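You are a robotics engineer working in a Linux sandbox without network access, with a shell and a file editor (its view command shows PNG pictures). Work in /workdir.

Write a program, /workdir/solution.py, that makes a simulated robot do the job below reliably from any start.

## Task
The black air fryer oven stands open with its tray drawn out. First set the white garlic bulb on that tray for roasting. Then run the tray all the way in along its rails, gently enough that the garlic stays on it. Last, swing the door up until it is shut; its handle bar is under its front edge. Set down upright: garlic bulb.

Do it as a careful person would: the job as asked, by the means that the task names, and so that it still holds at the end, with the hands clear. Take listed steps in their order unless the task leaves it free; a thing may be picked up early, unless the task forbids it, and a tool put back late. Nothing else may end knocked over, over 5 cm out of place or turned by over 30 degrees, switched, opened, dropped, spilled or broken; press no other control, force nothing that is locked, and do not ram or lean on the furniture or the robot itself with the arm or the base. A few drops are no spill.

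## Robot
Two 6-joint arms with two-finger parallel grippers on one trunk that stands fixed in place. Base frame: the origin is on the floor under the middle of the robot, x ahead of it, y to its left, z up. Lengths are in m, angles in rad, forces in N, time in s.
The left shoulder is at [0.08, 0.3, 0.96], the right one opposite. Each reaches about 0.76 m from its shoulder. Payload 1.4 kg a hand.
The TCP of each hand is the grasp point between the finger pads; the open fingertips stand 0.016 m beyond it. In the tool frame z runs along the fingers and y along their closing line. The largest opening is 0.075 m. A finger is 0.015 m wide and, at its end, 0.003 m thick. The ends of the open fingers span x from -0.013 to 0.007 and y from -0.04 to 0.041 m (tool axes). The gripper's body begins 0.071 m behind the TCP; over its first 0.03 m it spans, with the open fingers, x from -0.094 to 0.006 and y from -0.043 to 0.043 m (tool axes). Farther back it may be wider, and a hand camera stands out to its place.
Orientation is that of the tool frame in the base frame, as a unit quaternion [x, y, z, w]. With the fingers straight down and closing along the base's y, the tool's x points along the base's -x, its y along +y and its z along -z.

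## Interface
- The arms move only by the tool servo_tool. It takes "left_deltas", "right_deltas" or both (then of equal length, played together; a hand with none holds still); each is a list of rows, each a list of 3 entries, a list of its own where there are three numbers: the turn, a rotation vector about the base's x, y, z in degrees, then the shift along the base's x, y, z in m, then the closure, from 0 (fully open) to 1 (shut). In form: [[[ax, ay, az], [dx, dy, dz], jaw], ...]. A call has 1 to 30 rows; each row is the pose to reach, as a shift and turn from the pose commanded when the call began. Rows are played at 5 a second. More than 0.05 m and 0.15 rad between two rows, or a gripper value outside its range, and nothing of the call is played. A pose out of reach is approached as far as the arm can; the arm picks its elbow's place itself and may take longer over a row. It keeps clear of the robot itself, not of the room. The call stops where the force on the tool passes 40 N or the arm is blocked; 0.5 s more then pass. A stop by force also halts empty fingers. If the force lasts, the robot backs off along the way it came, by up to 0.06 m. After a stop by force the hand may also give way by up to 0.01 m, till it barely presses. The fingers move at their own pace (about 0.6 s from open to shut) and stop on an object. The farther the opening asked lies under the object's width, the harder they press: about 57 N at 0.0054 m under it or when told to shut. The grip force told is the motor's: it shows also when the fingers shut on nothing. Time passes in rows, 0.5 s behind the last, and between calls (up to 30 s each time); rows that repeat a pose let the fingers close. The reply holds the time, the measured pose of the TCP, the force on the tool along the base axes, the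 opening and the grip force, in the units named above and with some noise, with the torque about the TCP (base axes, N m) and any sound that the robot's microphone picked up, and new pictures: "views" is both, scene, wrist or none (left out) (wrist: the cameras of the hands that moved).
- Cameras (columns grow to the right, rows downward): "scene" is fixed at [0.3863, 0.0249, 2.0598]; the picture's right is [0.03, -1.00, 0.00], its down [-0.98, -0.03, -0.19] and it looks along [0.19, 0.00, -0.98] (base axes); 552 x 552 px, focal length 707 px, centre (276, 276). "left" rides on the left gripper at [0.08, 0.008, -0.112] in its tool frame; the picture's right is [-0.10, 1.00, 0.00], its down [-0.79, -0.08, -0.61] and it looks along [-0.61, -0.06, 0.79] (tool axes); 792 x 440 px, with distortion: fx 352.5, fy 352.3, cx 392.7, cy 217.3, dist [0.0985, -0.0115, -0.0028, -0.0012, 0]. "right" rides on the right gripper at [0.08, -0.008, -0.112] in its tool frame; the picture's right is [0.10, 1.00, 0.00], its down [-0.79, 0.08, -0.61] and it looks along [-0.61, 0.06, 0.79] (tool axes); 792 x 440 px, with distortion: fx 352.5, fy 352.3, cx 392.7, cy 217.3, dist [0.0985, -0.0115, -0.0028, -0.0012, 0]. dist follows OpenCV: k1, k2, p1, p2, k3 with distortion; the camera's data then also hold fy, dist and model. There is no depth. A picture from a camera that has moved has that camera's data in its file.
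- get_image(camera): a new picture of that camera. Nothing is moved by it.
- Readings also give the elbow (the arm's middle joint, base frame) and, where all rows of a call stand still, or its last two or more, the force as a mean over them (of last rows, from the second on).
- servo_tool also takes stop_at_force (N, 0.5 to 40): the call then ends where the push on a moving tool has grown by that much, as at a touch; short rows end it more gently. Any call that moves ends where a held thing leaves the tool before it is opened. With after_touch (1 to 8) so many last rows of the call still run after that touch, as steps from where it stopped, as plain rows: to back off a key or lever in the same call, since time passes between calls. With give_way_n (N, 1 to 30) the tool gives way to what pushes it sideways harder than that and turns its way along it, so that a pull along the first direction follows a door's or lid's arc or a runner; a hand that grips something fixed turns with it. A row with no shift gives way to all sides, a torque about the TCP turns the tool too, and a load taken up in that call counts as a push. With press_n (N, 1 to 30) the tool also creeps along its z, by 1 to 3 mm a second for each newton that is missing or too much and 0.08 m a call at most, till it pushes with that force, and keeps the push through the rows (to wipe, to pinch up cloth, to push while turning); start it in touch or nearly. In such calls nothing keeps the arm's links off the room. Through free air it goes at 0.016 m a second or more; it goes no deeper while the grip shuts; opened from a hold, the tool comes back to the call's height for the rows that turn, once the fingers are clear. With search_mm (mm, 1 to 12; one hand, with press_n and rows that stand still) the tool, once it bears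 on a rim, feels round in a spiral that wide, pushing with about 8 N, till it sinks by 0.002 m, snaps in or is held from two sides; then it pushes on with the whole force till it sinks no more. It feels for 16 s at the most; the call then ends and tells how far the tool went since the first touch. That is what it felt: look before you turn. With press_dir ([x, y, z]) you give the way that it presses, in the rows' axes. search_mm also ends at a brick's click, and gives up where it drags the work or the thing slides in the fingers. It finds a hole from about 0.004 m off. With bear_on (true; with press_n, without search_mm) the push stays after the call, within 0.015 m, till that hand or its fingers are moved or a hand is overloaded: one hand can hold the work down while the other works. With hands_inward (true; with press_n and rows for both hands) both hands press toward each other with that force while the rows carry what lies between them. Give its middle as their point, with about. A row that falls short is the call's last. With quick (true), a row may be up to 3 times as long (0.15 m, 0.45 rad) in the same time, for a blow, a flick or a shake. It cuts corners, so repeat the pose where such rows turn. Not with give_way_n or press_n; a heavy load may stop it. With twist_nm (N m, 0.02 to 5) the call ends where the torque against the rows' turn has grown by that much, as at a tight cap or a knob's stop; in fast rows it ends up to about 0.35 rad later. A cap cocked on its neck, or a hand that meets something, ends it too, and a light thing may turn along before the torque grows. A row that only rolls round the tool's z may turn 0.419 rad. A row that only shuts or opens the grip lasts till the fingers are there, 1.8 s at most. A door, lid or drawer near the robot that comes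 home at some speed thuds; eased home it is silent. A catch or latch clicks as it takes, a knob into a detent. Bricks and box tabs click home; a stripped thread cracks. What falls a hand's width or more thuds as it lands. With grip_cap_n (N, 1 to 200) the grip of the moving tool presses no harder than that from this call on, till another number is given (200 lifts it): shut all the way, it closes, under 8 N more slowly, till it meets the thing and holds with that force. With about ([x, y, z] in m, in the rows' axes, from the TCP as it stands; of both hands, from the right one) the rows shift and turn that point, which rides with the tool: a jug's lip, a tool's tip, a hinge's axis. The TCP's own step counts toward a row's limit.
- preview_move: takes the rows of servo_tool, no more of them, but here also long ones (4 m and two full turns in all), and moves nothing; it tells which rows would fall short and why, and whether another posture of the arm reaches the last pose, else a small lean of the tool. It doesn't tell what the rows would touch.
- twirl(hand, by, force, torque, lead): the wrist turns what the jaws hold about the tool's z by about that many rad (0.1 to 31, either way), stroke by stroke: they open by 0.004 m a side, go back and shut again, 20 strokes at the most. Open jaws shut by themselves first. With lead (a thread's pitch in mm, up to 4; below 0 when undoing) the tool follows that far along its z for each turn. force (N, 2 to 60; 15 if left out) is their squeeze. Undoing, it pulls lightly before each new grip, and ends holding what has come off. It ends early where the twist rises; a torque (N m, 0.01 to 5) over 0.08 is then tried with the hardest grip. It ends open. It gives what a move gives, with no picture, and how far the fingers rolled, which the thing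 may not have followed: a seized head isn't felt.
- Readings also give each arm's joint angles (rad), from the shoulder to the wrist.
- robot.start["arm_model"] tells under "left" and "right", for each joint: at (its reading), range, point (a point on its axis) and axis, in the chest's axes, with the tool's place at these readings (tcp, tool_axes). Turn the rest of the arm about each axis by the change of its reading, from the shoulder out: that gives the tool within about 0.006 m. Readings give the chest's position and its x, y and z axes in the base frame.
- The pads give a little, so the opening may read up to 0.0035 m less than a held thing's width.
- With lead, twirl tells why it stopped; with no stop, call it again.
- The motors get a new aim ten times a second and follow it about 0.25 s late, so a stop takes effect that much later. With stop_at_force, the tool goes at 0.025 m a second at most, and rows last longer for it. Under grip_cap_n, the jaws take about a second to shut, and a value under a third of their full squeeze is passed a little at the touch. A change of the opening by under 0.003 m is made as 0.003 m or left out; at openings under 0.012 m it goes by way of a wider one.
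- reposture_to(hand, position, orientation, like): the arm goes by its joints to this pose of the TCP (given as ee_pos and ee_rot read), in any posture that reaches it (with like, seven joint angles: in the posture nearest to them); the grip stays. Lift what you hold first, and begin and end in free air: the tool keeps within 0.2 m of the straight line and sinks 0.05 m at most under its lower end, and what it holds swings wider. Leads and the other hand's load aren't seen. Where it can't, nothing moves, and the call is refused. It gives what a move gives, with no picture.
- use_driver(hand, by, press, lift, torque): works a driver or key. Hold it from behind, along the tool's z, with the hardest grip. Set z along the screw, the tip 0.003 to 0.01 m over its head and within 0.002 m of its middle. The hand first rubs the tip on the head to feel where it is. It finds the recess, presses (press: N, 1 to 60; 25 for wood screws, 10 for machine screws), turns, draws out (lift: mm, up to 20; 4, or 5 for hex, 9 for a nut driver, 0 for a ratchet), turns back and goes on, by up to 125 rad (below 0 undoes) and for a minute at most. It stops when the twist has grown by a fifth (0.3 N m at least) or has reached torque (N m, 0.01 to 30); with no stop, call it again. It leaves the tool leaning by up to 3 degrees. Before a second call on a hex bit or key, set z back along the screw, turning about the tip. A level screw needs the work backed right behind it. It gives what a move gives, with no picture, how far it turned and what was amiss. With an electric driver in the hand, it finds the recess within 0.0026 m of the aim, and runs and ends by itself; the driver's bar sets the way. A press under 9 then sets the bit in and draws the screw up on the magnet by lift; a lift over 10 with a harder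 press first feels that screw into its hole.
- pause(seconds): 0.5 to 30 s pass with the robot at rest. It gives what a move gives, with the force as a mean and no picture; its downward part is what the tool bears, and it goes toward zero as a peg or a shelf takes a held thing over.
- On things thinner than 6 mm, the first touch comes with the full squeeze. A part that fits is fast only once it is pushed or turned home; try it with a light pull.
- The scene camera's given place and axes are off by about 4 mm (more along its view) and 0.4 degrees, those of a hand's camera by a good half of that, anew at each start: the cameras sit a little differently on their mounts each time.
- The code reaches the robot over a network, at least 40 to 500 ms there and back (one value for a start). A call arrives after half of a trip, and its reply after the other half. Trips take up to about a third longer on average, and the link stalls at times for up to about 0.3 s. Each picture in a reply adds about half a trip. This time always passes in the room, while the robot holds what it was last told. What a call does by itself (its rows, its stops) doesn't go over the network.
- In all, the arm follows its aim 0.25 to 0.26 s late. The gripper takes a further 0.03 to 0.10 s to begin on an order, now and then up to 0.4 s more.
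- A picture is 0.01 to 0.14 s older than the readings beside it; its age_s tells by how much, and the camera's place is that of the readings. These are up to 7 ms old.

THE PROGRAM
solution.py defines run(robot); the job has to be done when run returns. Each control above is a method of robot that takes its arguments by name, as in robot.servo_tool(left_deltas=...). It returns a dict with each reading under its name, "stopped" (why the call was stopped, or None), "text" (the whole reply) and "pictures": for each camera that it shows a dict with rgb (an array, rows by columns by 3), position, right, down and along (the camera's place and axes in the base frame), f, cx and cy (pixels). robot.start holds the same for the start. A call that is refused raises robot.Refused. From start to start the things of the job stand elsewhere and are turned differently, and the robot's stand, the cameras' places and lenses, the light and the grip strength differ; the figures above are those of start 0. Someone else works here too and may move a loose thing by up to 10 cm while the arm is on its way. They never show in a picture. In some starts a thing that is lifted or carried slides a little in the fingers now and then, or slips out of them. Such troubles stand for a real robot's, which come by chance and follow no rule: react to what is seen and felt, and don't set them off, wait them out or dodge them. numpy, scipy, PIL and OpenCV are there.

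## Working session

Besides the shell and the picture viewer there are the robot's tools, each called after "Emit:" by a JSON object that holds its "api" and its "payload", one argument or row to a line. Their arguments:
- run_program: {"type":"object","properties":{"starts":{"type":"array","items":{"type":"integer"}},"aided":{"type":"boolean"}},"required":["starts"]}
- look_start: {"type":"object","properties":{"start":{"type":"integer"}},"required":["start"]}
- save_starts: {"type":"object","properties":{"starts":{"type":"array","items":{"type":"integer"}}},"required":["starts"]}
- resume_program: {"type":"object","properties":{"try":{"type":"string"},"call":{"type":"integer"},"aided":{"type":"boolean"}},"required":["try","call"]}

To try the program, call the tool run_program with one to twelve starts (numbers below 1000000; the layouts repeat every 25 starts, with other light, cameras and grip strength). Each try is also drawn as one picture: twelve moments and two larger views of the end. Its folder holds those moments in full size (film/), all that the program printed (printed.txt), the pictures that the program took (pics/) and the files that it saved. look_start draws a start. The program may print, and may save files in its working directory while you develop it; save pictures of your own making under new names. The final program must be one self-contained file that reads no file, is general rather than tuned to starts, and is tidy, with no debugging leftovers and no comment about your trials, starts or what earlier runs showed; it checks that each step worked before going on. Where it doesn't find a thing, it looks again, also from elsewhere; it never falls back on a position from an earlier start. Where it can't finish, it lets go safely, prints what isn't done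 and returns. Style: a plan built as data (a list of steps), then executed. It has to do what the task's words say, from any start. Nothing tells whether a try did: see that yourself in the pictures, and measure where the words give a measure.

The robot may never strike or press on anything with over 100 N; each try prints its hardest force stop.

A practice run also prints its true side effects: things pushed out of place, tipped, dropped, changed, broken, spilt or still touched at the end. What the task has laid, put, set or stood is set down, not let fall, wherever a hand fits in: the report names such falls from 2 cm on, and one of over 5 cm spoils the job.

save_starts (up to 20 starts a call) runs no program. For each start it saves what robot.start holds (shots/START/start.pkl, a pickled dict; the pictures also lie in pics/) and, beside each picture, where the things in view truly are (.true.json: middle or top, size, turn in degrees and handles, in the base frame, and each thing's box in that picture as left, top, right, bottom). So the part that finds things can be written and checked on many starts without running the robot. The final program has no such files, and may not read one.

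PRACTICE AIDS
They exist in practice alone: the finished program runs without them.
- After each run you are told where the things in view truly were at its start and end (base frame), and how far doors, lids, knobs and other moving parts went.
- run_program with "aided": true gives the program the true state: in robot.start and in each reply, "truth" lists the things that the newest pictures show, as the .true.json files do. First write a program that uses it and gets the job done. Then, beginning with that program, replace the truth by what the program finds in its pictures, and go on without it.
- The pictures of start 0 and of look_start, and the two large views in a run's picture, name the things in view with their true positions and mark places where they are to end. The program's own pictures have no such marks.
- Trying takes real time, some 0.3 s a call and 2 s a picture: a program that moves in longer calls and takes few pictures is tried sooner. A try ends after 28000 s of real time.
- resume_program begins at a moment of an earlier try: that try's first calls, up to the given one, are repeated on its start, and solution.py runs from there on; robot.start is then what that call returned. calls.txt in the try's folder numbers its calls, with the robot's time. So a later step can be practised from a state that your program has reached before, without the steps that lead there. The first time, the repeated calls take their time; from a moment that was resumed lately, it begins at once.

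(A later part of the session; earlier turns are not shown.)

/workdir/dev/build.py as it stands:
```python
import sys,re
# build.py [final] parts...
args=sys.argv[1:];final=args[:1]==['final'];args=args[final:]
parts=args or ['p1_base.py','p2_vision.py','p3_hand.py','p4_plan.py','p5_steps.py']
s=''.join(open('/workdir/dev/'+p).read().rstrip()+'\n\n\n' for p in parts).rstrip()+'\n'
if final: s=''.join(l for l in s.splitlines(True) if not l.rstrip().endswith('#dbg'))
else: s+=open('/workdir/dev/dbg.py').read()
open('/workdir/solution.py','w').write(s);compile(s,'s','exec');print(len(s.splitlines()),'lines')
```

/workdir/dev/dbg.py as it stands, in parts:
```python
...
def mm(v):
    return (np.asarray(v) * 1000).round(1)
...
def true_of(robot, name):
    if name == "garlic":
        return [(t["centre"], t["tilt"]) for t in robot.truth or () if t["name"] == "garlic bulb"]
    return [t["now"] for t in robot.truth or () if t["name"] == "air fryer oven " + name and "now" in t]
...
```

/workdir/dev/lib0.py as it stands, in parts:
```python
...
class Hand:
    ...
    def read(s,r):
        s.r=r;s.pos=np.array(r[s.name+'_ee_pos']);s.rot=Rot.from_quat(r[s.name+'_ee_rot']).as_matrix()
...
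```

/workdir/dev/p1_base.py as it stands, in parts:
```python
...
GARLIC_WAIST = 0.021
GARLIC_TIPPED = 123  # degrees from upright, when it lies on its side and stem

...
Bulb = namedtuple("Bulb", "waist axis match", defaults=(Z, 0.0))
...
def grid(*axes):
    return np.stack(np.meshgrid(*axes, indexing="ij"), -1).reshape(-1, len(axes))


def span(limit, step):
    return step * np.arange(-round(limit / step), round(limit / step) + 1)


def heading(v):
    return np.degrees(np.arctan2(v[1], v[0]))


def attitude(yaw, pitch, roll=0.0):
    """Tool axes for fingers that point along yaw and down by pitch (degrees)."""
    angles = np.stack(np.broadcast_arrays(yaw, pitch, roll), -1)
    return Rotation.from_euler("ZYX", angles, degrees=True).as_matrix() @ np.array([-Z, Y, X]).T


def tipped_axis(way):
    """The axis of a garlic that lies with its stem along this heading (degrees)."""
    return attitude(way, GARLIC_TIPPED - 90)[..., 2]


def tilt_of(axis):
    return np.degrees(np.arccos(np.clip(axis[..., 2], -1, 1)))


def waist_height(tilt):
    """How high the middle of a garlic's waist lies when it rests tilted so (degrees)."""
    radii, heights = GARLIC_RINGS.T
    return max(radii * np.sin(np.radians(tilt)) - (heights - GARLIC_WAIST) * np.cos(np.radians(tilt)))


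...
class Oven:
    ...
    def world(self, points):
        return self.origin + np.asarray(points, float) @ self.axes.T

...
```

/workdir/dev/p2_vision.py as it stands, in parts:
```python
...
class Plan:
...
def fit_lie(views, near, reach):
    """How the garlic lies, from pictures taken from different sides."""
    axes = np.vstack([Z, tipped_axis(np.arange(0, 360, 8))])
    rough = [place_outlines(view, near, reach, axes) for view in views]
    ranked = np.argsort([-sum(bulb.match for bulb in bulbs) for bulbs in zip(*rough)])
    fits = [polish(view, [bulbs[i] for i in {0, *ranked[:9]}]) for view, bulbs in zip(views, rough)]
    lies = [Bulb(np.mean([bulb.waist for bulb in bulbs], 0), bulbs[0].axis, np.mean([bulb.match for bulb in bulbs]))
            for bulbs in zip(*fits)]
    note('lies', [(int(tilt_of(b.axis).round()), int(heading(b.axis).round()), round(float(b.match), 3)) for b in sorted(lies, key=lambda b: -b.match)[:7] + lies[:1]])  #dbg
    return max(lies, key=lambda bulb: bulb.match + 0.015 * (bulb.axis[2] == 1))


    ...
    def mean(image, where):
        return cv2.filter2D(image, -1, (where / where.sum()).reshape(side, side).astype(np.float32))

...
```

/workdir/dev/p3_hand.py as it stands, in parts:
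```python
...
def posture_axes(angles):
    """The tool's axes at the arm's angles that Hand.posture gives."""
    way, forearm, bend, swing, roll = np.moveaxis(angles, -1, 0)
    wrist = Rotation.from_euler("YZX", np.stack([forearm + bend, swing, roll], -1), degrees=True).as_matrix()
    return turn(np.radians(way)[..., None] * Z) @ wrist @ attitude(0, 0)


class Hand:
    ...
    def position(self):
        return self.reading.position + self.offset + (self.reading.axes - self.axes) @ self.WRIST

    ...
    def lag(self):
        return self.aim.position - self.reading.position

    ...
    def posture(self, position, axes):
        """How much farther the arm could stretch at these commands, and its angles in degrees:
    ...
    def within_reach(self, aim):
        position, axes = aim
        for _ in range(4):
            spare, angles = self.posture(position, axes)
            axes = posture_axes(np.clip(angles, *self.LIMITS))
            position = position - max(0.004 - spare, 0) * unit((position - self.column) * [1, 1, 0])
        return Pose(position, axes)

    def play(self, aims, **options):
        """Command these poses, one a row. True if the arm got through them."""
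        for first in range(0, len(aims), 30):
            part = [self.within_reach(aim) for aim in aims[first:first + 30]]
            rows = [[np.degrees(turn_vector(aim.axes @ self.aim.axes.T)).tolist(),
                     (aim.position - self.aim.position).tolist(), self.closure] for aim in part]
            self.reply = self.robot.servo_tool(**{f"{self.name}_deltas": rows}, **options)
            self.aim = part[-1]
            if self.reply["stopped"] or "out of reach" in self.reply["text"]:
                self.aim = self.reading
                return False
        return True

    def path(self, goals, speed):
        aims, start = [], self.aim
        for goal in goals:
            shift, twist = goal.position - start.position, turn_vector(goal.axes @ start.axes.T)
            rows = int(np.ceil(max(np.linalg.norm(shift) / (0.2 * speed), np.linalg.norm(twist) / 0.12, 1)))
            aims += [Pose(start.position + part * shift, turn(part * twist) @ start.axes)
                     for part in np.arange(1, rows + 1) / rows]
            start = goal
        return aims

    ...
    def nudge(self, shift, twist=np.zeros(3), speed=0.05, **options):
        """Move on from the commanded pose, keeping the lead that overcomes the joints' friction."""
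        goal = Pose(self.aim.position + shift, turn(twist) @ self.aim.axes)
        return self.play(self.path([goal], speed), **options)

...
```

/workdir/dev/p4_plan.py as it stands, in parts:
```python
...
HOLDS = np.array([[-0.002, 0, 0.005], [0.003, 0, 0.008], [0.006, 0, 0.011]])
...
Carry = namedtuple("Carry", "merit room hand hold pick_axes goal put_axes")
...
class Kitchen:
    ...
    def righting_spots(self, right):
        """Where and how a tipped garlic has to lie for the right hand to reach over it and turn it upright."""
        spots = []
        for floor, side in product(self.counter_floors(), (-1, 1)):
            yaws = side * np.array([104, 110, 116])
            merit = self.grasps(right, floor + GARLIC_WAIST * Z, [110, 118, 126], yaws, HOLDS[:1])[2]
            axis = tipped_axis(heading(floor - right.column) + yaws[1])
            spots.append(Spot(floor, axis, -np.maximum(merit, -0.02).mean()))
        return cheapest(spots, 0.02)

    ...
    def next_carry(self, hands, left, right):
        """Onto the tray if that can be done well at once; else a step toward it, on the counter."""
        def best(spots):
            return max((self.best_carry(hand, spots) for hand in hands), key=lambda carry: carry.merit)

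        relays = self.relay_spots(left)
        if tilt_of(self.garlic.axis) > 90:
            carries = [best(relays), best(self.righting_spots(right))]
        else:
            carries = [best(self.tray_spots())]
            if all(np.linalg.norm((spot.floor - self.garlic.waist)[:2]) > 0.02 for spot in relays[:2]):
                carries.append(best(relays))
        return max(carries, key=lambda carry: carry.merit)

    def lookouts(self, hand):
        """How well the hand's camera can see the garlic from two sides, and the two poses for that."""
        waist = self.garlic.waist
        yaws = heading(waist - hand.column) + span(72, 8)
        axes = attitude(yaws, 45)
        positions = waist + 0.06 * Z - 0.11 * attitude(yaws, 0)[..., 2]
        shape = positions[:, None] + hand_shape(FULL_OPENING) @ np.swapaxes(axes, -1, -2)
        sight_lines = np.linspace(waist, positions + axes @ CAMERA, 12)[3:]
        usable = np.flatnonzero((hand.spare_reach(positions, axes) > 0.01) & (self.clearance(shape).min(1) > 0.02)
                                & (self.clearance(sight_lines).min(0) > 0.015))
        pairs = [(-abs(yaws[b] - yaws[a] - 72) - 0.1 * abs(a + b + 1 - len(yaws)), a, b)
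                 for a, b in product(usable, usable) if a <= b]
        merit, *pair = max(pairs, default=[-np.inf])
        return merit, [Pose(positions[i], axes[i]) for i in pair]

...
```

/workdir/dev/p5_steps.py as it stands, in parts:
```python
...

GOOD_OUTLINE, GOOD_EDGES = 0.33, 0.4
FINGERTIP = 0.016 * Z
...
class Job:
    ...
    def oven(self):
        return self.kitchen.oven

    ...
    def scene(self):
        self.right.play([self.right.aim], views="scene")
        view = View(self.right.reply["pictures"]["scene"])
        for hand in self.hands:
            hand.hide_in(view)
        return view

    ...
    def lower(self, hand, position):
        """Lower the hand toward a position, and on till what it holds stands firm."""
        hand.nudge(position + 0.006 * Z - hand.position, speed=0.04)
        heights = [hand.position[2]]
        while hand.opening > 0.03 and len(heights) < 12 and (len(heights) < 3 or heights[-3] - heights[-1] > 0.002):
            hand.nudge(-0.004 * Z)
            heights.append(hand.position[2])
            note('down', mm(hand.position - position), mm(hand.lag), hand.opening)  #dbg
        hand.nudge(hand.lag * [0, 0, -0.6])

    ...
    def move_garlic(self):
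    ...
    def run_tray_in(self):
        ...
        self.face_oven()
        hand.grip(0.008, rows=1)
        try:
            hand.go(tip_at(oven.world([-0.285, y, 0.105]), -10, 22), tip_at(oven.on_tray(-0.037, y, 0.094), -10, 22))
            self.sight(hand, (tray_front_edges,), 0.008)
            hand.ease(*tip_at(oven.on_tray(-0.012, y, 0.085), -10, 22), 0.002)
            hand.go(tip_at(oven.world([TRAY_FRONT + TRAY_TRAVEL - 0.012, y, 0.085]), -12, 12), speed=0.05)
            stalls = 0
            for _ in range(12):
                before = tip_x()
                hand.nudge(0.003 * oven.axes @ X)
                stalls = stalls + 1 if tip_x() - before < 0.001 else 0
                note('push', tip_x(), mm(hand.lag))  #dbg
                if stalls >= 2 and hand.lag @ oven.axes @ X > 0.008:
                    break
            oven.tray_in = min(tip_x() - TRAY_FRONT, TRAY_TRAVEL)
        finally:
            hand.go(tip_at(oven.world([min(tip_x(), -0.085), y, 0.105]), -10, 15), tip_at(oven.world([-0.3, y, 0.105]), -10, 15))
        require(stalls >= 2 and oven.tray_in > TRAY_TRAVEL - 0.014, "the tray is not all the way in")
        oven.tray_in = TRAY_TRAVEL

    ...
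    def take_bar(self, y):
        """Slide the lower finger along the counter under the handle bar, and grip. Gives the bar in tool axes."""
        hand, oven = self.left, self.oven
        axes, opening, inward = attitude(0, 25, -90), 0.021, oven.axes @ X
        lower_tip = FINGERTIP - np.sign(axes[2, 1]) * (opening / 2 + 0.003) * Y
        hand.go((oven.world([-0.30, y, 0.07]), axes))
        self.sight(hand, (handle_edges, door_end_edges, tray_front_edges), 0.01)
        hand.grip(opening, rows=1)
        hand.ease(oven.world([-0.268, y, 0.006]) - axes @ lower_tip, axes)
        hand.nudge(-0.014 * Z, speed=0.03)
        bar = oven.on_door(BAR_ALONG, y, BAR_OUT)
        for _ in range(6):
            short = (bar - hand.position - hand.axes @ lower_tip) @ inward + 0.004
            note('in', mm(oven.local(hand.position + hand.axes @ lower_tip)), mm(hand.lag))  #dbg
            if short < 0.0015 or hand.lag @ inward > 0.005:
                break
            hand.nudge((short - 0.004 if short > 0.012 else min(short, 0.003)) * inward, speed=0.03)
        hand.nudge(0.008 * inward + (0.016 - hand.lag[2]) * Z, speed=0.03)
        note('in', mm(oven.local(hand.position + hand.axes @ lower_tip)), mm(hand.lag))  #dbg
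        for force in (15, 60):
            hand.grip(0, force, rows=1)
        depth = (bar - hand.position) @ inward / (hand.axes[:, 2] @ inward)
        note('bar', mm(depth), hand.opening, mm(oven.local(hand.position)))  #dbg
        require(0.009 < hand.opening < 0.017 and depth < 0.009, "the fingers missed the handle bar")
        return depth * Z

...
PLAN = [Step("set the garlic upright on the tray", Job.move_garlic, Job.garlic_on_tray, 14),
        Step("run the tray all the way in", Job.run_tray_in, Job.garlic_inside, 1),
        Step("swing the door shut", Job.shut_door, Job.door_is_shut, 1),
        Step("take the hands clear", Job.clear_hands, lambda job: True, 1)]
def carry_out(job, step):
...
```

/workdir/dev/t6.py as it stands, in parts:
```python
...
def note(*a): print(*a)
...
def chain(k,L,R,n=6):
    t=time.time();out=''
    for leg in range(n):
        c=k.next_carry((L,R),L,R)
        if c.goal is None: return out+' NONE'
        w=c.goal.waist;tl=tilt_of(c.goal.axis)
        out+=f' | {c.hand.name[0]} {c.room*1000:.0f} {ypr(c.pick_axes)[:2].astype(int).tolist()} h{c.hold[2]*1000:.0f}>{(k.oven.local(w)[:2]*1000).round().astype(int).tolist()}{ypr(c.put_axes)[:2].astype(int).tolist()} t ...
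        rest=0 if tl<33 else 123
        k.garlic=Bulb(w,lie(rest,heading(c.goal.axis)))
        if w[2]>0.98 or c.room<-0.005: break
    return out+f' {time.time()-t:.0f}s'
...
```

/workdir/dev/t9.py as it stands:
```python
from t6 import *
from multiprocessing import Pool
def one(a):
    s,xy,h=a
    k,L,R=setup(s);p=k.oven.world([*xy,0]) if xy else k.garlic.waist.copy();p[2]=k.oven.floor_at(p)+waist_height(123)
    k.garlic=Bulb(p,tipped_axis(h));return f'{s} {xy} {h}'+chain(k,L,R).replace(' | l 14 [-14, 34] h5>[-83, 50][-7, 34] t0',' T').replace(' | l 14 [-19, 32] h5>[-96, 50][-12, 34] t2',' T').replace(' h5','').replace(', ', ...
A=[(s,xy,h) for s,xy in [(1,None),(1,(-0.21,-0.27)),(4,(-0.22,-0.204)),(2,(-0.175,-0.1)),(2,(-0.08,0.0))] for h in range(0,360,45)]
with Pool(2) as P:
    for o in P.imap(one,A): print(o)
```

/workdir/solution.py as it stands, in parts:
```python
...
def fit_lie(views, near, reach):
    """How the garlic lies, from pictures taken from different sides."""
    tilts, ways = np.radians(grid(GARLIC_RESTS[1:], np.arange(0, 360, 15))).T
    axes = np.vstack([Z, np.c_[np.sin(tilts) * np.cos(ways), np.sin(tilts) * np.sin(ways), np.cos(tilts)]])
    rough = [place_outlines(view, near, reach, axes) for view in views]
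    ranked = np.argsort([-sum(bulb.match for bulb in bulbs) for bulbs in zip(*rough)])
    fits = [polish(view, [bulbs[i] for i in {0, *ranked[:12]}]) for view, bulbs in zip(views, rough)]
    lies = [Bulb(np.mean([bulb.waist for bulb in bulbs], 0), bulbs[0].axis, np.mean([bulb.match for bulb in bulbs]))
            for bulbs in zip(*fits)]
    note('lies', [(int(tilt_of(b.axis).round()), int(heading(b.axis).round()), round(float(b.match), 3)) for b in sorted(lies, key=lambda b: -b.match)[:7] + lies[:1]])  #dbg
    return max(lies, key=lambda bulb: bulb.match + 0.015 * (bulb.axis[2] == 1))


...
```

```bash
cd /workdir/dev; python3 - <<'E'
s=open('p2_vision.py').read()
s=s.replace('''    lies = [Bulb(np.mean([bulb.waist for bulb in bulbs], 0), bulbs[0].axis, np.mean([bulb.match for bulb in bulbs]))
            for bulbs in zip(*fits)]''','''    lies = [Bulb((a.waist + b.waist) / 2, a.axis, np.sqrt(max(a.match * b.match, 0))) for a, b in zip(*fits)]''')
s=s.replace("from pictures taken from different sides","from two pictures taken from different sides")
open('p2_vision.py','w').write(s)
s=open('p5_steps.py').read()
a=s.index("        heights = [hand.position[2]]"); b=s.index("        hand.nudge(hand.lag * [0, 0, -0.6])")
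s=s[:a]+'''        for _ in range(12):
            height = hand.position[2]
            hand.nudge(-0.004 * Z)
            note('down', mm(hand.position - position), mm(hand.lag), hand.opening)  #dbg
            if hand.opening < 0.03 or height - hand.position[2] < 0.001 and hand.lag[2] < -0.006:
                break
'''+s[b:]
s=s.replace("GOOD_OUTLINE, GOOD_EDGES = 0.33, 0.4","GOOD_OUTLINE, GOOD_EDGES = 0.36, 0.4")
open('p5_steps.py','w').write(s)
E
cat > e5.py <<'E'
# experiment: tip the garlic on purpose, and let the planner right it
def run(robot):
    job = Job(robot)
    k = job.kitchen
    def leg():
        try:
            job.move_garlic()
        except Trouble as t:
            note('TROUBLE', t)
        job.scene(); note('RESULT', true_of(robot, 'garlic'))
        return true_of(robot, 'garlic')[0][1]
    def forced(yaw, p0, p1):
        hand = job.right
        def nc(hands, l, r):
            spot = job.oven.world([-0.2, -0.31, 0])
            a0 = attitude(heading(k.garlic.waist - hand.column), p0); a1 = attitude(heading(spot - hand.column) + yaw, p1)
            axis = a1 @ a0.T @ k.garlic.axis
            return Carry(0.01, 0.01, hand, HOLDS[0], a0, Bulb(spot + waist_height(tilt_of(axis)) * Z, axis), a1)
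        return nc
    normal = k.next_carry
    leg()
    for yaw, p0, p1 in [(-20, 72, 16), (10, 20, 68)]:
        k.next_carry = forced(yaw, p0, p1)
        tilt = leg()
        k.next_carry = normal
        for _ in range(5):
            if tilt < 20: break
            tilt = leg()
    for step in PLAN:
        if not carry_out(job, step): break
E
python3 build.py p1_base.py p2_vision.py p3_hand.py p4_plan.py p5_steps.py e5.py
```

```text
1241 lines
```

Emit:
{"api": "run_program", "payload": {
  "starts": [1,7],
  "aided": true
}}

```text
start 1: the program crashed; ended at 49 s after 30 calls; force stops 0; side effects: none; picture: runs/012_start1/film.png
truly, at the start (base frame, m): garlic bulb middle [0.649, -0.245, 0.943], turned 6.0 degrees; air fryer oven tray top [0.745, 0.17, 0.993], turned -90.0 degrees; air fryer oven tray middle [0.745, 0.17, 0.993], slid to 0.17 (shut 0.0, open 0.17); air fryer oven door middle [0.642, 0.17, 0.948], turned to 81.8 degrees (shut 0.0, open 88.0); hulled strawberry middle [0.552, -0.28, 0.932], turned -180.0 degrees; fruit tartlet middle [0.53, 0.4, 0.933]; snack tray middle [0.585, 0.43, 0.925], turned -176.0 degrees; fruit tartlet middle [0.55, 0.5, 0.933]; fruit tartlet middle [0.6, 0.43, 0.933]; fruit tartlet middle [0.63, 0.351, 0.932]; fruit tartlet middle [0.63, 0.51, 0.933]; can drawer middle [0.744, -0.11, 0.746], slid to 0.0 (shut 0.0, open 0.432)
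truly, at the end (base frame, m): garlic bulb middle [0.565, -0.098, 0.943], turned 23.0 degrees; air fryer oven tray top [0.745, 0.17, 0.993], turned -90.0 degrees; air fryer oven tray middle [0.745, 0.17, 0.993], slid to 0.17 (shut 0.0, open 0.17); air fryer oven door middle [0.642, 0.17, 0.948], turned to 81.8 degrees (shut 0.0, open 88.0); hulled strawberry middle [0.552, -0.28, 0.932], turned -180.0 degrees; fruit tartlet middle [0.53, 0.4, 0.933]; snack tray middle [0.585, 0.43, 0.925], turned -176.0 degrees; fruit tartlet middle [0.63, 0.351, 0.932]; fruit tartlet middle [0.6, 0.43, 0.933]; fruit tartlet middle [0.55, 0.5, 0.933]; fruit tartlet middle [0.63, 0.51, 0.933]
truly, parts that move: air fryer oven tray slides from 0 (shut) to 170 (open) mm: 170 at the start, 170 to 170 on the way, 170 at the end; air fryer oven door turns from 0 (shut) to 88 (open) degrees: 81.8 at the start, 81.8 to 81.8 on the way, 81.8 at the end; can drawer slides from 0 (shut) to 432 (open) mm: 0 at the start, 0 to 0 on the way, 0 at the end
Traceback (most recent call last):
  File "solution.py", line 1239, in run
    _run(Spy(robot))
    ~~~~^^^^^^^^^^^^
  File "solution.py", line 1185, in run
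    tilt = leg()
  File "solution.py", line 1168, in leg
    job.move_garlic()
    ~~~~~~~~~~~~~~~^^
  File "solution.py", line 996, in move_garlic
    carry = self.approach()
  File "solution.py", line 939, in approach
    self.travel(hand, Pose(self.kitchen.garlic.waist - planned @ carry.hold + standoff(planned), planned))
    ~~~~~~~~~~~^^^^^^^^^^^^^^^^^^^^^^^^^^^^^^^^^^^^^^^^^^^^^^^^^^^^^^^^^^^^^^^^^^^^^^^^^^^^^^^^^^^^^^^^^^^
  File "solution.py", line 876, in travel
    require(hand.go(*self.kitchen.way(hand, hand.pose, goal, 0.03)[1:], speed=0.2), "the hand's way is blocked")
            ~~~~~~~^^^^^^^^^^^^^^^^^^^^^^^^^^^^^^^^^^^^^^^^^^^^^^^^^^^^^^^^^^^^^^^
  File "solution.py", line 610, in go
    return self.play(self.path([self.as_read(*pose) for pose in poses], speed), **options)
           ~~~~~~~~~^^^^^^^^^^^^^^^^^^^^^^^^^^^^^^^^^^^^^^^^^^^^^^^^^^^^^^^^^^^^^^^^^^^^^^
  File "solution.py", line 591, in play
    self.reply = self.robot.servo_tool(**{f"{self.name}_deltas": rows}, **options)
                 ~~~~~~~~~~~~~~~~~~~~~^^^^^^^^^^^^^^^^^^^^^^^^^^^^^^^^^^^^^^^^^^^^
  File "solution.py", line 1221, in call
    r = getattr(self._r, name)(**kw)
Refused: row 10 steps farther than a row can; nothing moved

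start 7: the program crashed; ended at 88 s after 56 calls; force stops 0; side effects: garlic tipped; picture: runs/012_start7/film.png
truly, at the start (base frame, m): garlic bulb middle [0.62, -0.114, 0.943], turned -53.0 degrees; air fryer oven tray top [0.745, 0.12, 0.993], turned -90.0 degrees; air fryer oven tray middle [0.745, 0.12, 0.993], slid to 0.17 (shut 0.0, open 0.17); air fryer oven door middle [0.642, 0.12, 0.948], turned to 81.8 degrees (shut 0.0, open 88.0); fruit tartlet middle [0.53, 0.35, 0.933]; hulled strawberry middle [0.66, -0.33, 0.932], turned -180.0 degrees; fruit tartlet middle [0.55, 0.45, 0.933]; snack tray middle [0.585, 0.38, 0.925], turned -176.0 degrees; fruit tartlet middle [0.6, 0.38, 0.933]; fruit tartlet middle [0.63, 0.301, 0.932]; fruit tartlet middle [0.63, 0.46, 0.933]; can drawer middle [0.744, -0.16, 0.746], slid to 0.0 (shut 0.0, open 0.432)
truly, at the end (base frame, m): garlic bulb middle [0.569, -0.21, 0.94], turned -88.0 degrees; air fryer oven tray top [0.745, 0.12, 0.993], turned -90.0 degrees; air fryer oven tray middle [0.745, 0.12, 0.993], slid to 0.17 (shut 0.0, open 0.17); air fryer oven door middle [0.642, 0.12, 0.948], turned to 81.8 degrees (shut 0.0, open 88.0); hulled strawberry middle [0.66, -0.33, 0.932], turned -180.0 degrees; fruit tartlet middle [0.53, 0.35, 0.933]; fruit tartlet middle [0.55, 0.45, 0.933]; snack tray middle [0.585, 0.38, 0.925], turned -176.0 degrees; fruit tartlet middle [0.6, 0.38, 0.933]; fruit tartlet middle [0.63, 0.301, 0.932]; fruit tartlet middle [0.63, 0.46, 0.933]; can drawer middle [0.744, -0.16, 0.746], slid to 0.0 (shut 0.0, open 0.432)
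truly, parts that move: air fryer oven tray slides from 0 (shut) to 170 (open) mm: 170 at the start, 170 to 170 on the way, 170 at the end; air fryer oven door turns from 0 (shut) to 88 (open) degrees: 81.8 at the start, 81.8 to 81.8 on the way, 81.8 at the end; can drawer slides from 0 (shut) to 432 (open) mm: 0 at the start, 0 to 0 on the way, 0 at the end
Traceback (most recent call last):
  File "solution.py", line 1239, in run
    _run(Spy(robot))
    ~~~~^^^^^^^^^^^^
  File "solution.py", line 1189, in run
    tilt = leg()
  File "solution.py", line 1168, in leg
    job.move_garlic()
    ~~~~~~~~~~~~~~~^^
  File "solution.py", line 996, in move_garlic
    carry = self.approach()
  File "solution.py", line 939, in approach
    self.travel(hand, Pose(self.kitchen.garlic.waist - planned @ carry.hold + standoff(planned), planned))
    ~~~~~~~~~~~^^^^^^^^^^^^^^^^^^^^^^^^^^^^^^^^^^^^^^^^^^^^^^^^^^^^^^^^^^^^^^^^^^^^^^^^^^^^^^^^^^^^^^^^^^^
  File "solution.py", line 876, in travel
    require(hand.go(*self.kitchen.way(hand, hand.pose, goal, 0.03)[1:], speed=0.2), "the hand's way is blocked")
            ~~~~~~~^^^^^^^^^^^^^^^^^^^^^^^^^^^^^^^^^^^^^^^^^^^^^^^^^^^^^^^^^^^^^^^
  File "solution.py", line 610, in go
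    return self.play(self.path([self.as_read(*pose) for pose in poses], speed), **options)
           ~~~~~~~~~^^^^^^^^^^^^^^^^^^^^^^^^^^^^^^^^^^^^^^^^^^^^^^^^^^^^^^^^^^^^^^^^^^^^^^
  File "solution.py", line 591, in play
    self.reply = self.robot.servo_tool(**{f"{self.name}_deltas": rows}, **options)
                 ~~~~~~~~~~~~~~~~~~~~~^^^^^^^^^^^^^^^^^^^^^^^^^^^^^^^^^^^^^^^^^^^^
  File "solution.py", line 1221, in call
    r = getattr(self._r, name)(**kw)
Refused: row 18 steps farther than a row can; nothing moved
```

```bash
cd /workdir/dev; python3 - <<'E'
s=open('p3_hand.py').read()
s=s.replace('''        for _ in range(4):
            spare, angles = self.posture(position, axes)
            axes = posture_axes(np.clip(angles, *self.LIMITS))
''','''        for _ in range(6):
            spare, angles = self.posture(position, axes)
            axes = posture_axes((angles + np.clip(angles, *self.LIMITS)) / 2)
''')
s=s.replace('''        for first in range(0, len(aims), 30):
            part = [self.within_reach(aim) for aim in aims[first:first + 30]]
''','''        aims = self.path(map(self.within_reach, aims), 0.24, 0.72)
        for first in range(0, len(aims), 30):
            part = aims[first:first + 30]
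''')
s=s.replace('''    def path(self, goals, speed):
''','''    def path(self, goals, speed, turn_speed=0.6):
        """Commands, five a second, that lead through these goals."""
''')
s=s.replace("rows = int(np.ceil(max(np.linalg.norm(shift) / (0.2 * speed), np.linalg.norm(twist) / 0.12, 1)))","rows = int(np.ceil(max(5 * np.linalg.norm(shift) / speed, 5 * np.linalg.norm(twist) / turn_speed, 1)))")
open('p3_hand.py','w').write(s)
E
python3 build.py p1_base.py p2_vision.py p3_hand.py p4_plan.py p5_steps.py e5.py; grep -v '^    c' ../runs/012_start7/notes.txt | cut -c1-230; cd ../runs/012_start7; python3 ../../dev/mont.py ../../pics/z.png 2 1 $(ls ov_*lie*.jpg)
```

```text
1243 lines
[3] survey [-153.8 -234.9   21. ] 0.684 [([0.62, -0.114, 0.943], 0)]
[3] carry right 0.014 0.006 [17.6 42.  -0. ] [-2.  0.  5.] [-229. -270.   21.] [16.4 42.  -0. ] 0.0
[5] pick right tilt [-2.9  0.1  2.1] miss [-11.    4.6   3.2] off [11.  -4.6 -3.2] 0.641 [16.5 42.6 -3.8] [([0.62, -0.114, 0.943], 0)]
[5] carry! right 0.014 0.006 [17.6 42.  -0. ] [-2.  0.  5.] [-229. -270.   21.] [16.4 42.  -0. ] 0.0
[7] pick right tilt [-2.9  0.1  2.1] miss [ 0.3 -0.1 -0.3] off [10.7 -4.6 -2.9] 0.635 [17.9 42.9  0. ] [([0.62, -0.114, 0.943], 0)]
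[10] pick right tilt [-2.9  0.1  2.1] miss [ 1.9  0.9 -0.2] off [ 8.8 -5.5 -2.8] 0.477 [18.  41.9 -0. ] [([0.62, -0.114, 0.943], 0)]
[10] grasp [-2.2 -0.3  4.4]
[11] gripped [2.1 0.  3.6] 0.046
[14] down [-0.7 -1.  10.2] [2.2 0.6 0.7] 0.046
[15] down [-0.9  1.1  8.7] [ 2.4 -1.5 -1.9] 0.046
[16] down [-0.6  0.6  4.7] [ 2.1 -0.9 -1.9] 0.046
[17] down [-0.4  0.8  2.6] [ 1.9 -1.1 -3.8] 0.046
[18] down [ 0.6 -0.5 -0.3] [ 0.9  0.2 -4.9] 0.046
[19] down [ 3.2  0.4 -0.9] [-1.7 -0.5 -8.3] 0.046
[25] RESULT [([0.546, -0.146, 0.943], 0)]
[27] survey [-228.4 -267.8   21. ] 0.682 [([0.546, -0.146, 0.943], 0)]
[27] carry right 0.01 0.01 [16.6 72.  -0. ] [-2.  0.  5.] [-200.  -310.    25.2] [-8.7 16.   0. ] 56.0
[29] pick right tilt [-1.9  0.2  2.7] miss [0.7 0.4 1.1] off [ 9.5 -5.4 -4. ] 0.66 [19.7 62.8  3.1] [([0.546, -0.146, 0.943], 0)]
[29] carry! right 0.01 0.01 [16.6 72.  -0. ] [-2.  0.  5.] [-200.  -310.    25.2] [-8.7 16.   0. ] 56.0
[32] pick right tilt [-1.9  0.2  2.7] miss [ 1.2 -2.6 -0.5] off [ 8.3 -2.8 -3.5] 0.646 [16.6 72.  -0.2] [([0.546, -0.146, 0.943], 0)]
[35] pick right tilt [-1.9  0.2  2.7] miss [ 1.5 -1.1 -1.2] off [ 6.8 -1.7 -2.3] 0.639 [16.3 72.2 -0.4] [([0.546, -0.146, 0.943], 0)]
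[35] grasp [-2.5 -2.   3.8]
[36] gripped [-3.9 -0.   0.4] 0.048
[39] down [ 0.3 -0.1  8.7] [ 0.6  1.1 -1.3] 0.048
[40] down [ 0.4 -1.7  4. ] [ 0.5  2.6 -0.6] 0.048
[41] down [0.6 0.2 0.9] [ 0.3  0.8 -1.5] 0.048
[42] down [2.6 0.7 0.8] [-1.7  0.4 -5.4] 0.048
[43] down [ 3.9 -0.4  0.8] [-3.   1.6 -9.4] 0.048
[49] RESULT [([0.569, -0.21, 0.94], 60)]
[51] survey [-197.5 -332.5   21. ] 0.682 [([0.569, -0.21, 0.94], 60)]
[55] lies [(123, -8, 0.587), (123, 0, 0.58), (123, -16, 0.57), (123, 8, 0.564), (123, -24, 0.563), (123, 16, 0.554), (123, -32, 0.548), (0, 0, 0.419)]
[55] inspect right [np.float64(-39.1), np.float64(32.9)] 123.0 -8.0 0.587 [ 1.5  6.8 -0.6] [([0.569, -0.21, 0.94], 60)]
[55] carry right 0.014 -0.011 [-47.1  54.    0. ] [-2.  0.  5.] [-229.  -350.    23.9] [79.5 54.   0. ] 123.0
```

View /workdir/pics/z.png

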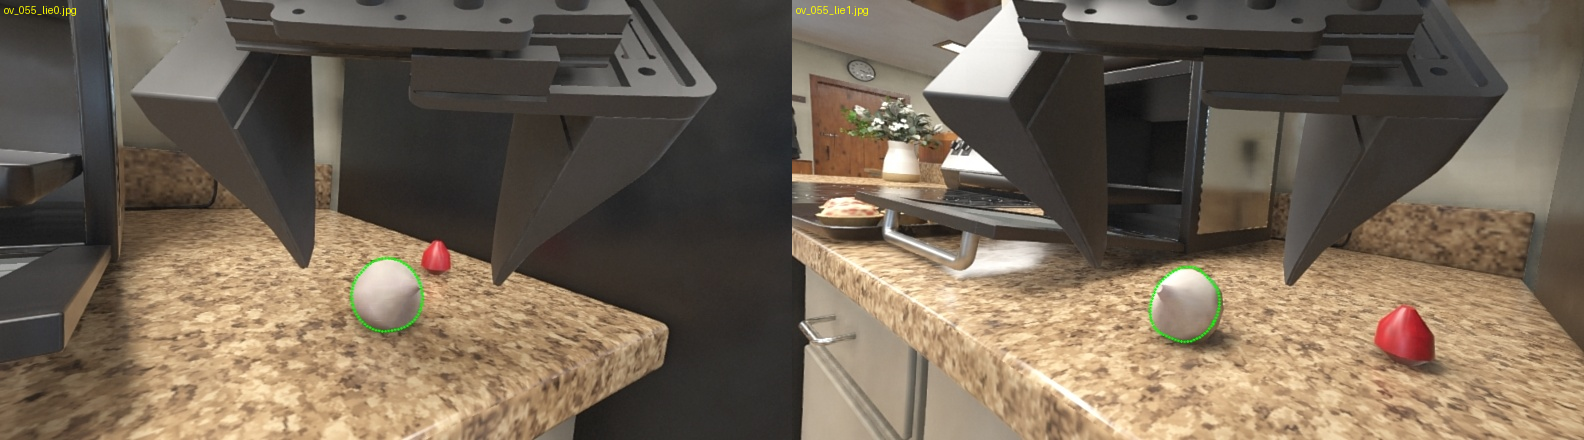

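```bash
cd /workdir/dev; python3 - <<'E'
s=open('p1_base.py').read()
s=s.replace("GARLIC_TIPPED = 123  # degrees from upright, when it lies on its side and stem","GARLIC_TILTS = (60, 90, 123)  # degrees from upright at which its shape lets it lie")
s=s.replace('''def tipped_axis(way):
    """The axis of a garlic that lies with its stem along this heading (degrees)."""
    return attitude(way, GARLIC_TIPPED - 90)[..., 2]''','''def tipped_axis(way, tilt):
    """The axis of a garlic that is tilted toward this heading (degrees)."""
    return attitude(way, tilt - 90)[..., 2]''')
open('p1_base.py','w').write(s)
s=open('p2_vision.py').read()
s=s.replace("tipped_axis(np.arange(0, 360, 8))","tipped_axis(*grid(np.arange(0, 360, 10), GARLIC_TILTS).T)")
s=s.replace("ranked[:9]","ranked[:12]")
open('p2_vision.py','w').write(s)
s=open('p4_plan.py').read()
s=s.replace("yaws[1])","yaws[1], tilt_of(self.garlic.axis))").replace("tilt_of(self.garlic.axis) > 90","tilt_of(self.garlic.axis) > 30").replace("yaws[b] - yaws[a] - 72","yaws[b] - yaws[a] - 104").replace("span(72, 8)","span(80, 8)")
open('p4_plan.py','w').write(s)
s=open('t6.py').read()
s=s.replace("rest=0 if tl<33 else 123","rest=0 if tl<33 else 60 if tl<75 else 123")
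open('t6.py','w').write(s)
s=open('t9.py').read()
s=s.replace("tipped_axis(h)","tipped_axis(h,int(sys.argv[1]))").replace("(4,(-0.22,-0.204)),(2,(-0.175,-0.1)),","")
open('t9.py','w').write(s)
E
OMP_NUM_THREADS=1 OPENBLAS_NUM_THREADS=1 python3 t9.py 60; python3 build.py p1_base.py p2_vision.py p3_hand.py p4_plan.py p5_steps.py e5.py
```

```text
1 None 0 | r 14 [-3,50]>[-209,-270][13,0] t10 T 1s
1 None 45 | r 10 [29,50]>[-209,-270][13,0] t16 T 1s
1 None 90 | r 14 [-43,38]>[-229,-370][-12,38] t60@120 | r 14 [-56,78]>[-209,-270][22,42] t3 T 2s
1 None 135 | r 14 [-27,42]>[-229,-370][-36,42] t60@125 | r 14 [-56,78]>[-209,-270][22,42] t1 T 2s
1 None 180 | r 14 [5,42]>[-229,-370][-52,42] t60@122 | r 14 [-56,78]>[-209,-270][22,42] t1 T 2s
1 None 225 | r 14 [21,42]>[-229,-370][-60,42] t60@143 | r 14 [-48,82]>[-209,-270][22,40] t10 T 2s
1 None 270 | r 14 [21,42]>[-229,-370][-60,42] t60@-172 | r 13 [4,24]>[-229,-310][18,70] t14 | l 14 [-42,34]>[-83,50][-7,34] t0 2s
1 None 315 | r 14 [-35,44]>[-209,-270][13,0] t18 T 1s
1 (-0.21, -0.27) 0 | r 14 [-2,58]>[-209,-270][13,0] t3 T 1s
1 (-0.21, -0.27) 45 | r 14 [46,58]>[-209,-270][13,0] t2 T 1s
1 (-0.21, -0.27) 90 | r 14 [70,54]>[-209,-270][13,0] t18 T 1s
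1 (-0.21, -0.27) 135 | r 14 [-26,42]>[-229,-370][-36,42] t60@125 | r 14 [-56,78]>[-209,-270][22,42] t1 T 2s
1 (-0.21, -0.27) 180 | r 14 [-2,24]>[-229,-290][20,66] t18 | l 14 [-41,34]>[-83,50][-7,34] t0 1s
1 (-0.21, -0.27) 225 | r 14 [38,26]>[-229,-310][18,70] t17 | l 14 [-42,34]>[-83,50][-7,34] t0 2s
1 (-0.21, -0.27) 270 | r 14 [82,62]>[-209,-270][22,58] t7 T 1s
1 (-0.21, -0.27) 315 | r 14 [-34,46]>[-209,-270][13,0] t16 T 1s
2 (-0.08, 0.0) 0 | l 9 [0,30]>[-229,-290][-52,32] t62@-52 | r 14 [-49,58]>[-229,-270][17,0] t3 | l 13 [-27,34]>[-96,50][-12,34] t0 2s
2 (-0.08, 0.0) 45 | l 9 [-32,30]>[-229,-330][-6,0] t58@89 | r 14 [83,54]>[-229,-270][17,0] t8 | l 13 [-27,34]>[-96,50][-12,34] t0 2s
2 (-0.08, 0.0) 90 | l 10 [-24,30]>[-229,-350][-16,8] t71@107 | r 14 [-68,70]>[-229,-270][17,50] t4 | l 13 [-27,34]>[-96,50][-12,34] t0 2s
2 (-0.08, 0.0) 135 | l 10 [-24,30]>[-229,-330][-46,26] t64@113 | r 14 [-65,66]>[-229,-270][17,54] t1 T 2s
2 (-0.08, 0.0) 180 | l 9 [0,30]>[-229,-330][-46,26] t64@133 | r 14 [-49,82]>[-229,-270][17,38] t2 T 2s
2 (-0.08, 0.0) 225 | l 12 [-32,28] h8>[-229,-290][-12,24] t61@-117 | r 14 [75,78]>[-229,-270][17,42] t11 | l 13 [-27,34]>[-96,50][-12,34] t0 2s
2 (-0.08, 0.0) 270 | l 10 [-24,30]>[-229,-290][-28,30] t60@-94 | r 14 [83,74]>[-229,-270][17,46] t2 T 2s
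2 (-0.08, 0.0) 315 | l 9 [-8,30]>[-229,-290][-52,32] t62@-89 | r 13 [91,54]>[-229,-270][17,66] t0 T 2s
1243 lines
```

Emit:
{"api": "run_program", "payload": {
  "starts": [1,7],
  "aided": true
}}

```text
start 1: the program ran to its end; ended at 291 s after 152 calls; force stops 0; side effects: none; picture: runs/013_start1/film.png
truly, at the start (base frame, m): garlic bulb middle [0.649, -0.245, 0.943], turned 6.0 degrees; air fryer oven tray top [0.745, 0.17, 0.993], turned -90.0 degrees; air fryer oven tray middle [0.745, 0.17, 0.993], slid to 0.17 (shut 0.0, open 0.17); air fryer oven door middle [0.642, 0.17, 0.948], turned to 81.8 degrees (shut 0.0, open 88.0); hulled strawberry middle [0.552, -0.28, 0.932], turned -180.0 degrees; fruit tartlet middle [0.53, 0.4, 0.933]; snack tray middle [0.585, 0.43, 0.925], turned -176.0 degrees; fruit tartlet middle [0.55, 0.5, 0.933]; fruit tartlet middle [0.6, 0.43, 0.933]; fruit tartlet middle [0.63, 0.351, 0.932]; fruit tartlet middle [0.63, 0.51, 0.933]; can drawer middle [0.744, -0.11, 0.746], slid to 0.0 (shut 0.0, open 0.432)
truly, at the end (base frame, m): air fryer oven door middle [0.767, 0.17, 1.066], turned to 0.5 degrees (shut 0.0, open 88.0); hulled strawberry middle [0.552, -0.28, 0.932], turned -180.0 degrees; fruit tartlet middle [0.53, 0.4, 0.933]; snack tray middle [0.585, 0.43, 0.925], turned -176.0 degrees; fruit tartlet middle [0.63, 0.35, 0.933]; fruit tartlet middle [0.6, 0.43, 0.933]; fruit tartlet middle [0.55, 0.5, 0.933]; fruit tartlet middle [0.63, 0.51, 0.933]
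truly, parts that move: air fryer oven tray slides from 0 (shut) to 170 (open) mm: 170 at the start, -0 to 170 on the way, 0 at the end; air fryer oven door turns from 0 (shut) to 88 (open) degrees: 81.8 at the start, -0 to 81.9 on the way, 0.5 at the end; can drawer slides from 0 (shut) to 432 (open) mm: 0 at the start, 0 to 0 on the way, 0 at the end; air fryer oven dial turns from 0 (shut) to 270 (open) degrees: 0 at the start, 0 to 0 on the way, 0 at the end; utensil top drawer slides from 0 (shut) to 432 (open) mm: 0 at the start, 0 to 0 on the way, 0 at the end

start 7: the program ran to its end; ended at 867 s after 371 calls; force stops 0; side effects: garlic tipped; picture: runs/013_start7/film.png
truly, at the start (base frame, m): garlic bulb middle [0.62, -0.114, 0.943], turned -53.0 degrees; air fryer oven tray top [0.745, 0.12, 0.993], turned -90.0 degrees; air fryer oven tray middle [0.745, 0.12, 0.993], slid to 0.17 (shut 0.0, open 0.17); air fryer oven door middle [0.642, 0.12, 0.948], turned to 81.8 degrees (shut 0.0, open 88.0); fruit tartlet middle [0.53, 0.35, 0.933]; hulled strawberry middle [0.66, -0.33, 0.932], turned -180.0 degrees; fruit tartlet middle [0.55, 0.45, 0.933]; snack tray middle [0.585, 0.38, 0.925], turned -176.0 degrees; fruit tartlet middle [0.6, 0.38, 0.933]; fruit tartlet middle [0.63, 0.301, 0.932]; fruit tartlet middle [0.63, 0.46, 0.933]; can drawer middle [0.744, -0.16, 0.746], slid to 0.0 (shut 0.0, open 0.432)
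truly, at the end (base frame, m): garlic bulb middle [0.546, -0.242, 0.932], turned -161.0 degrees; air fryer oven tray top [0.745, 0.12, 0.993], turned -90.0 degrees; air fryer oven tray middle [0.745, 0.12, 0.993], slid to 0.17 (shut 0.0, open 0.17); air fryer oven door middle [0.642, 0.12, 0.948], turned to 81.8 degrees (shut 0.0, open 88.0); fruit tartlet middle [0.53, 0.35, 0.933]; hulled strawberry middle [0.66, -0.33, 0.932], turned -180.0 degrees; fruit tartlet middle [0.55, 0.45, 0.933]; snack tray middle [0.585, 0.38, 0.925], turned -176.0 degrees; fruit tartlet middle [0.6, 0.38, 0.933]; fruit tartlet middle [0.63, 0.301, 0.932]; fruit tartlet middle [0.63, 0.46, 0.933]; can drawer middle [0.744, -0.16, 0.746], slid to 0.0 (shut 0.0, open 0.432)
truly, parts that move: air fryer oven tray slides from 0 (shut) to 170 (open) mm: 170 at the start, 170 to 170 on the way, 170 at the end; air fryer oven door turns from 0 (shut) to 88 (open) degrees: 81.8 at the start, 81.8 to 81.8 on the way, 81.8 at the end; can drawer slides from 0 (shut) to 432 (open) mm: 0 at the start, 0 to 0 on the way, 0 at the end
Trying to set the garlic upright on the tray: the garlic is not where it was.
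Trying to set the garlic upright on the tray: the garlic is not where it was.
Trying to set the garlic upright on the tray: the garlic is not where it was.
Trying to set the garlic upright on the tray: the garlic is not where it was.
Trying to set the garlic upright on the tray: the garlic is not where it was.
Trying to set the garlic upright on the tray: the garlic is not where it was.
Trying to set the garlic upright on the tray: the garlic is not where it was.
Trying to set the garlic upright on the tray: the garlic is not where it was.
Trying to set the garlic upright on the tray: the garlic is not where it was.
Trying to set the garlic upright on the tray: the garlic is not where it was.
Trying to set the garlic upright on the tray: the garlic is not where it was.
Trying to set the garlic upright on the tray: the garlic is not where it was.
Trying to set the garlic upright on the tray: the garlic is not where it was.
Trying to set the garlic upright on the tray: the garlic is not where it was.
```

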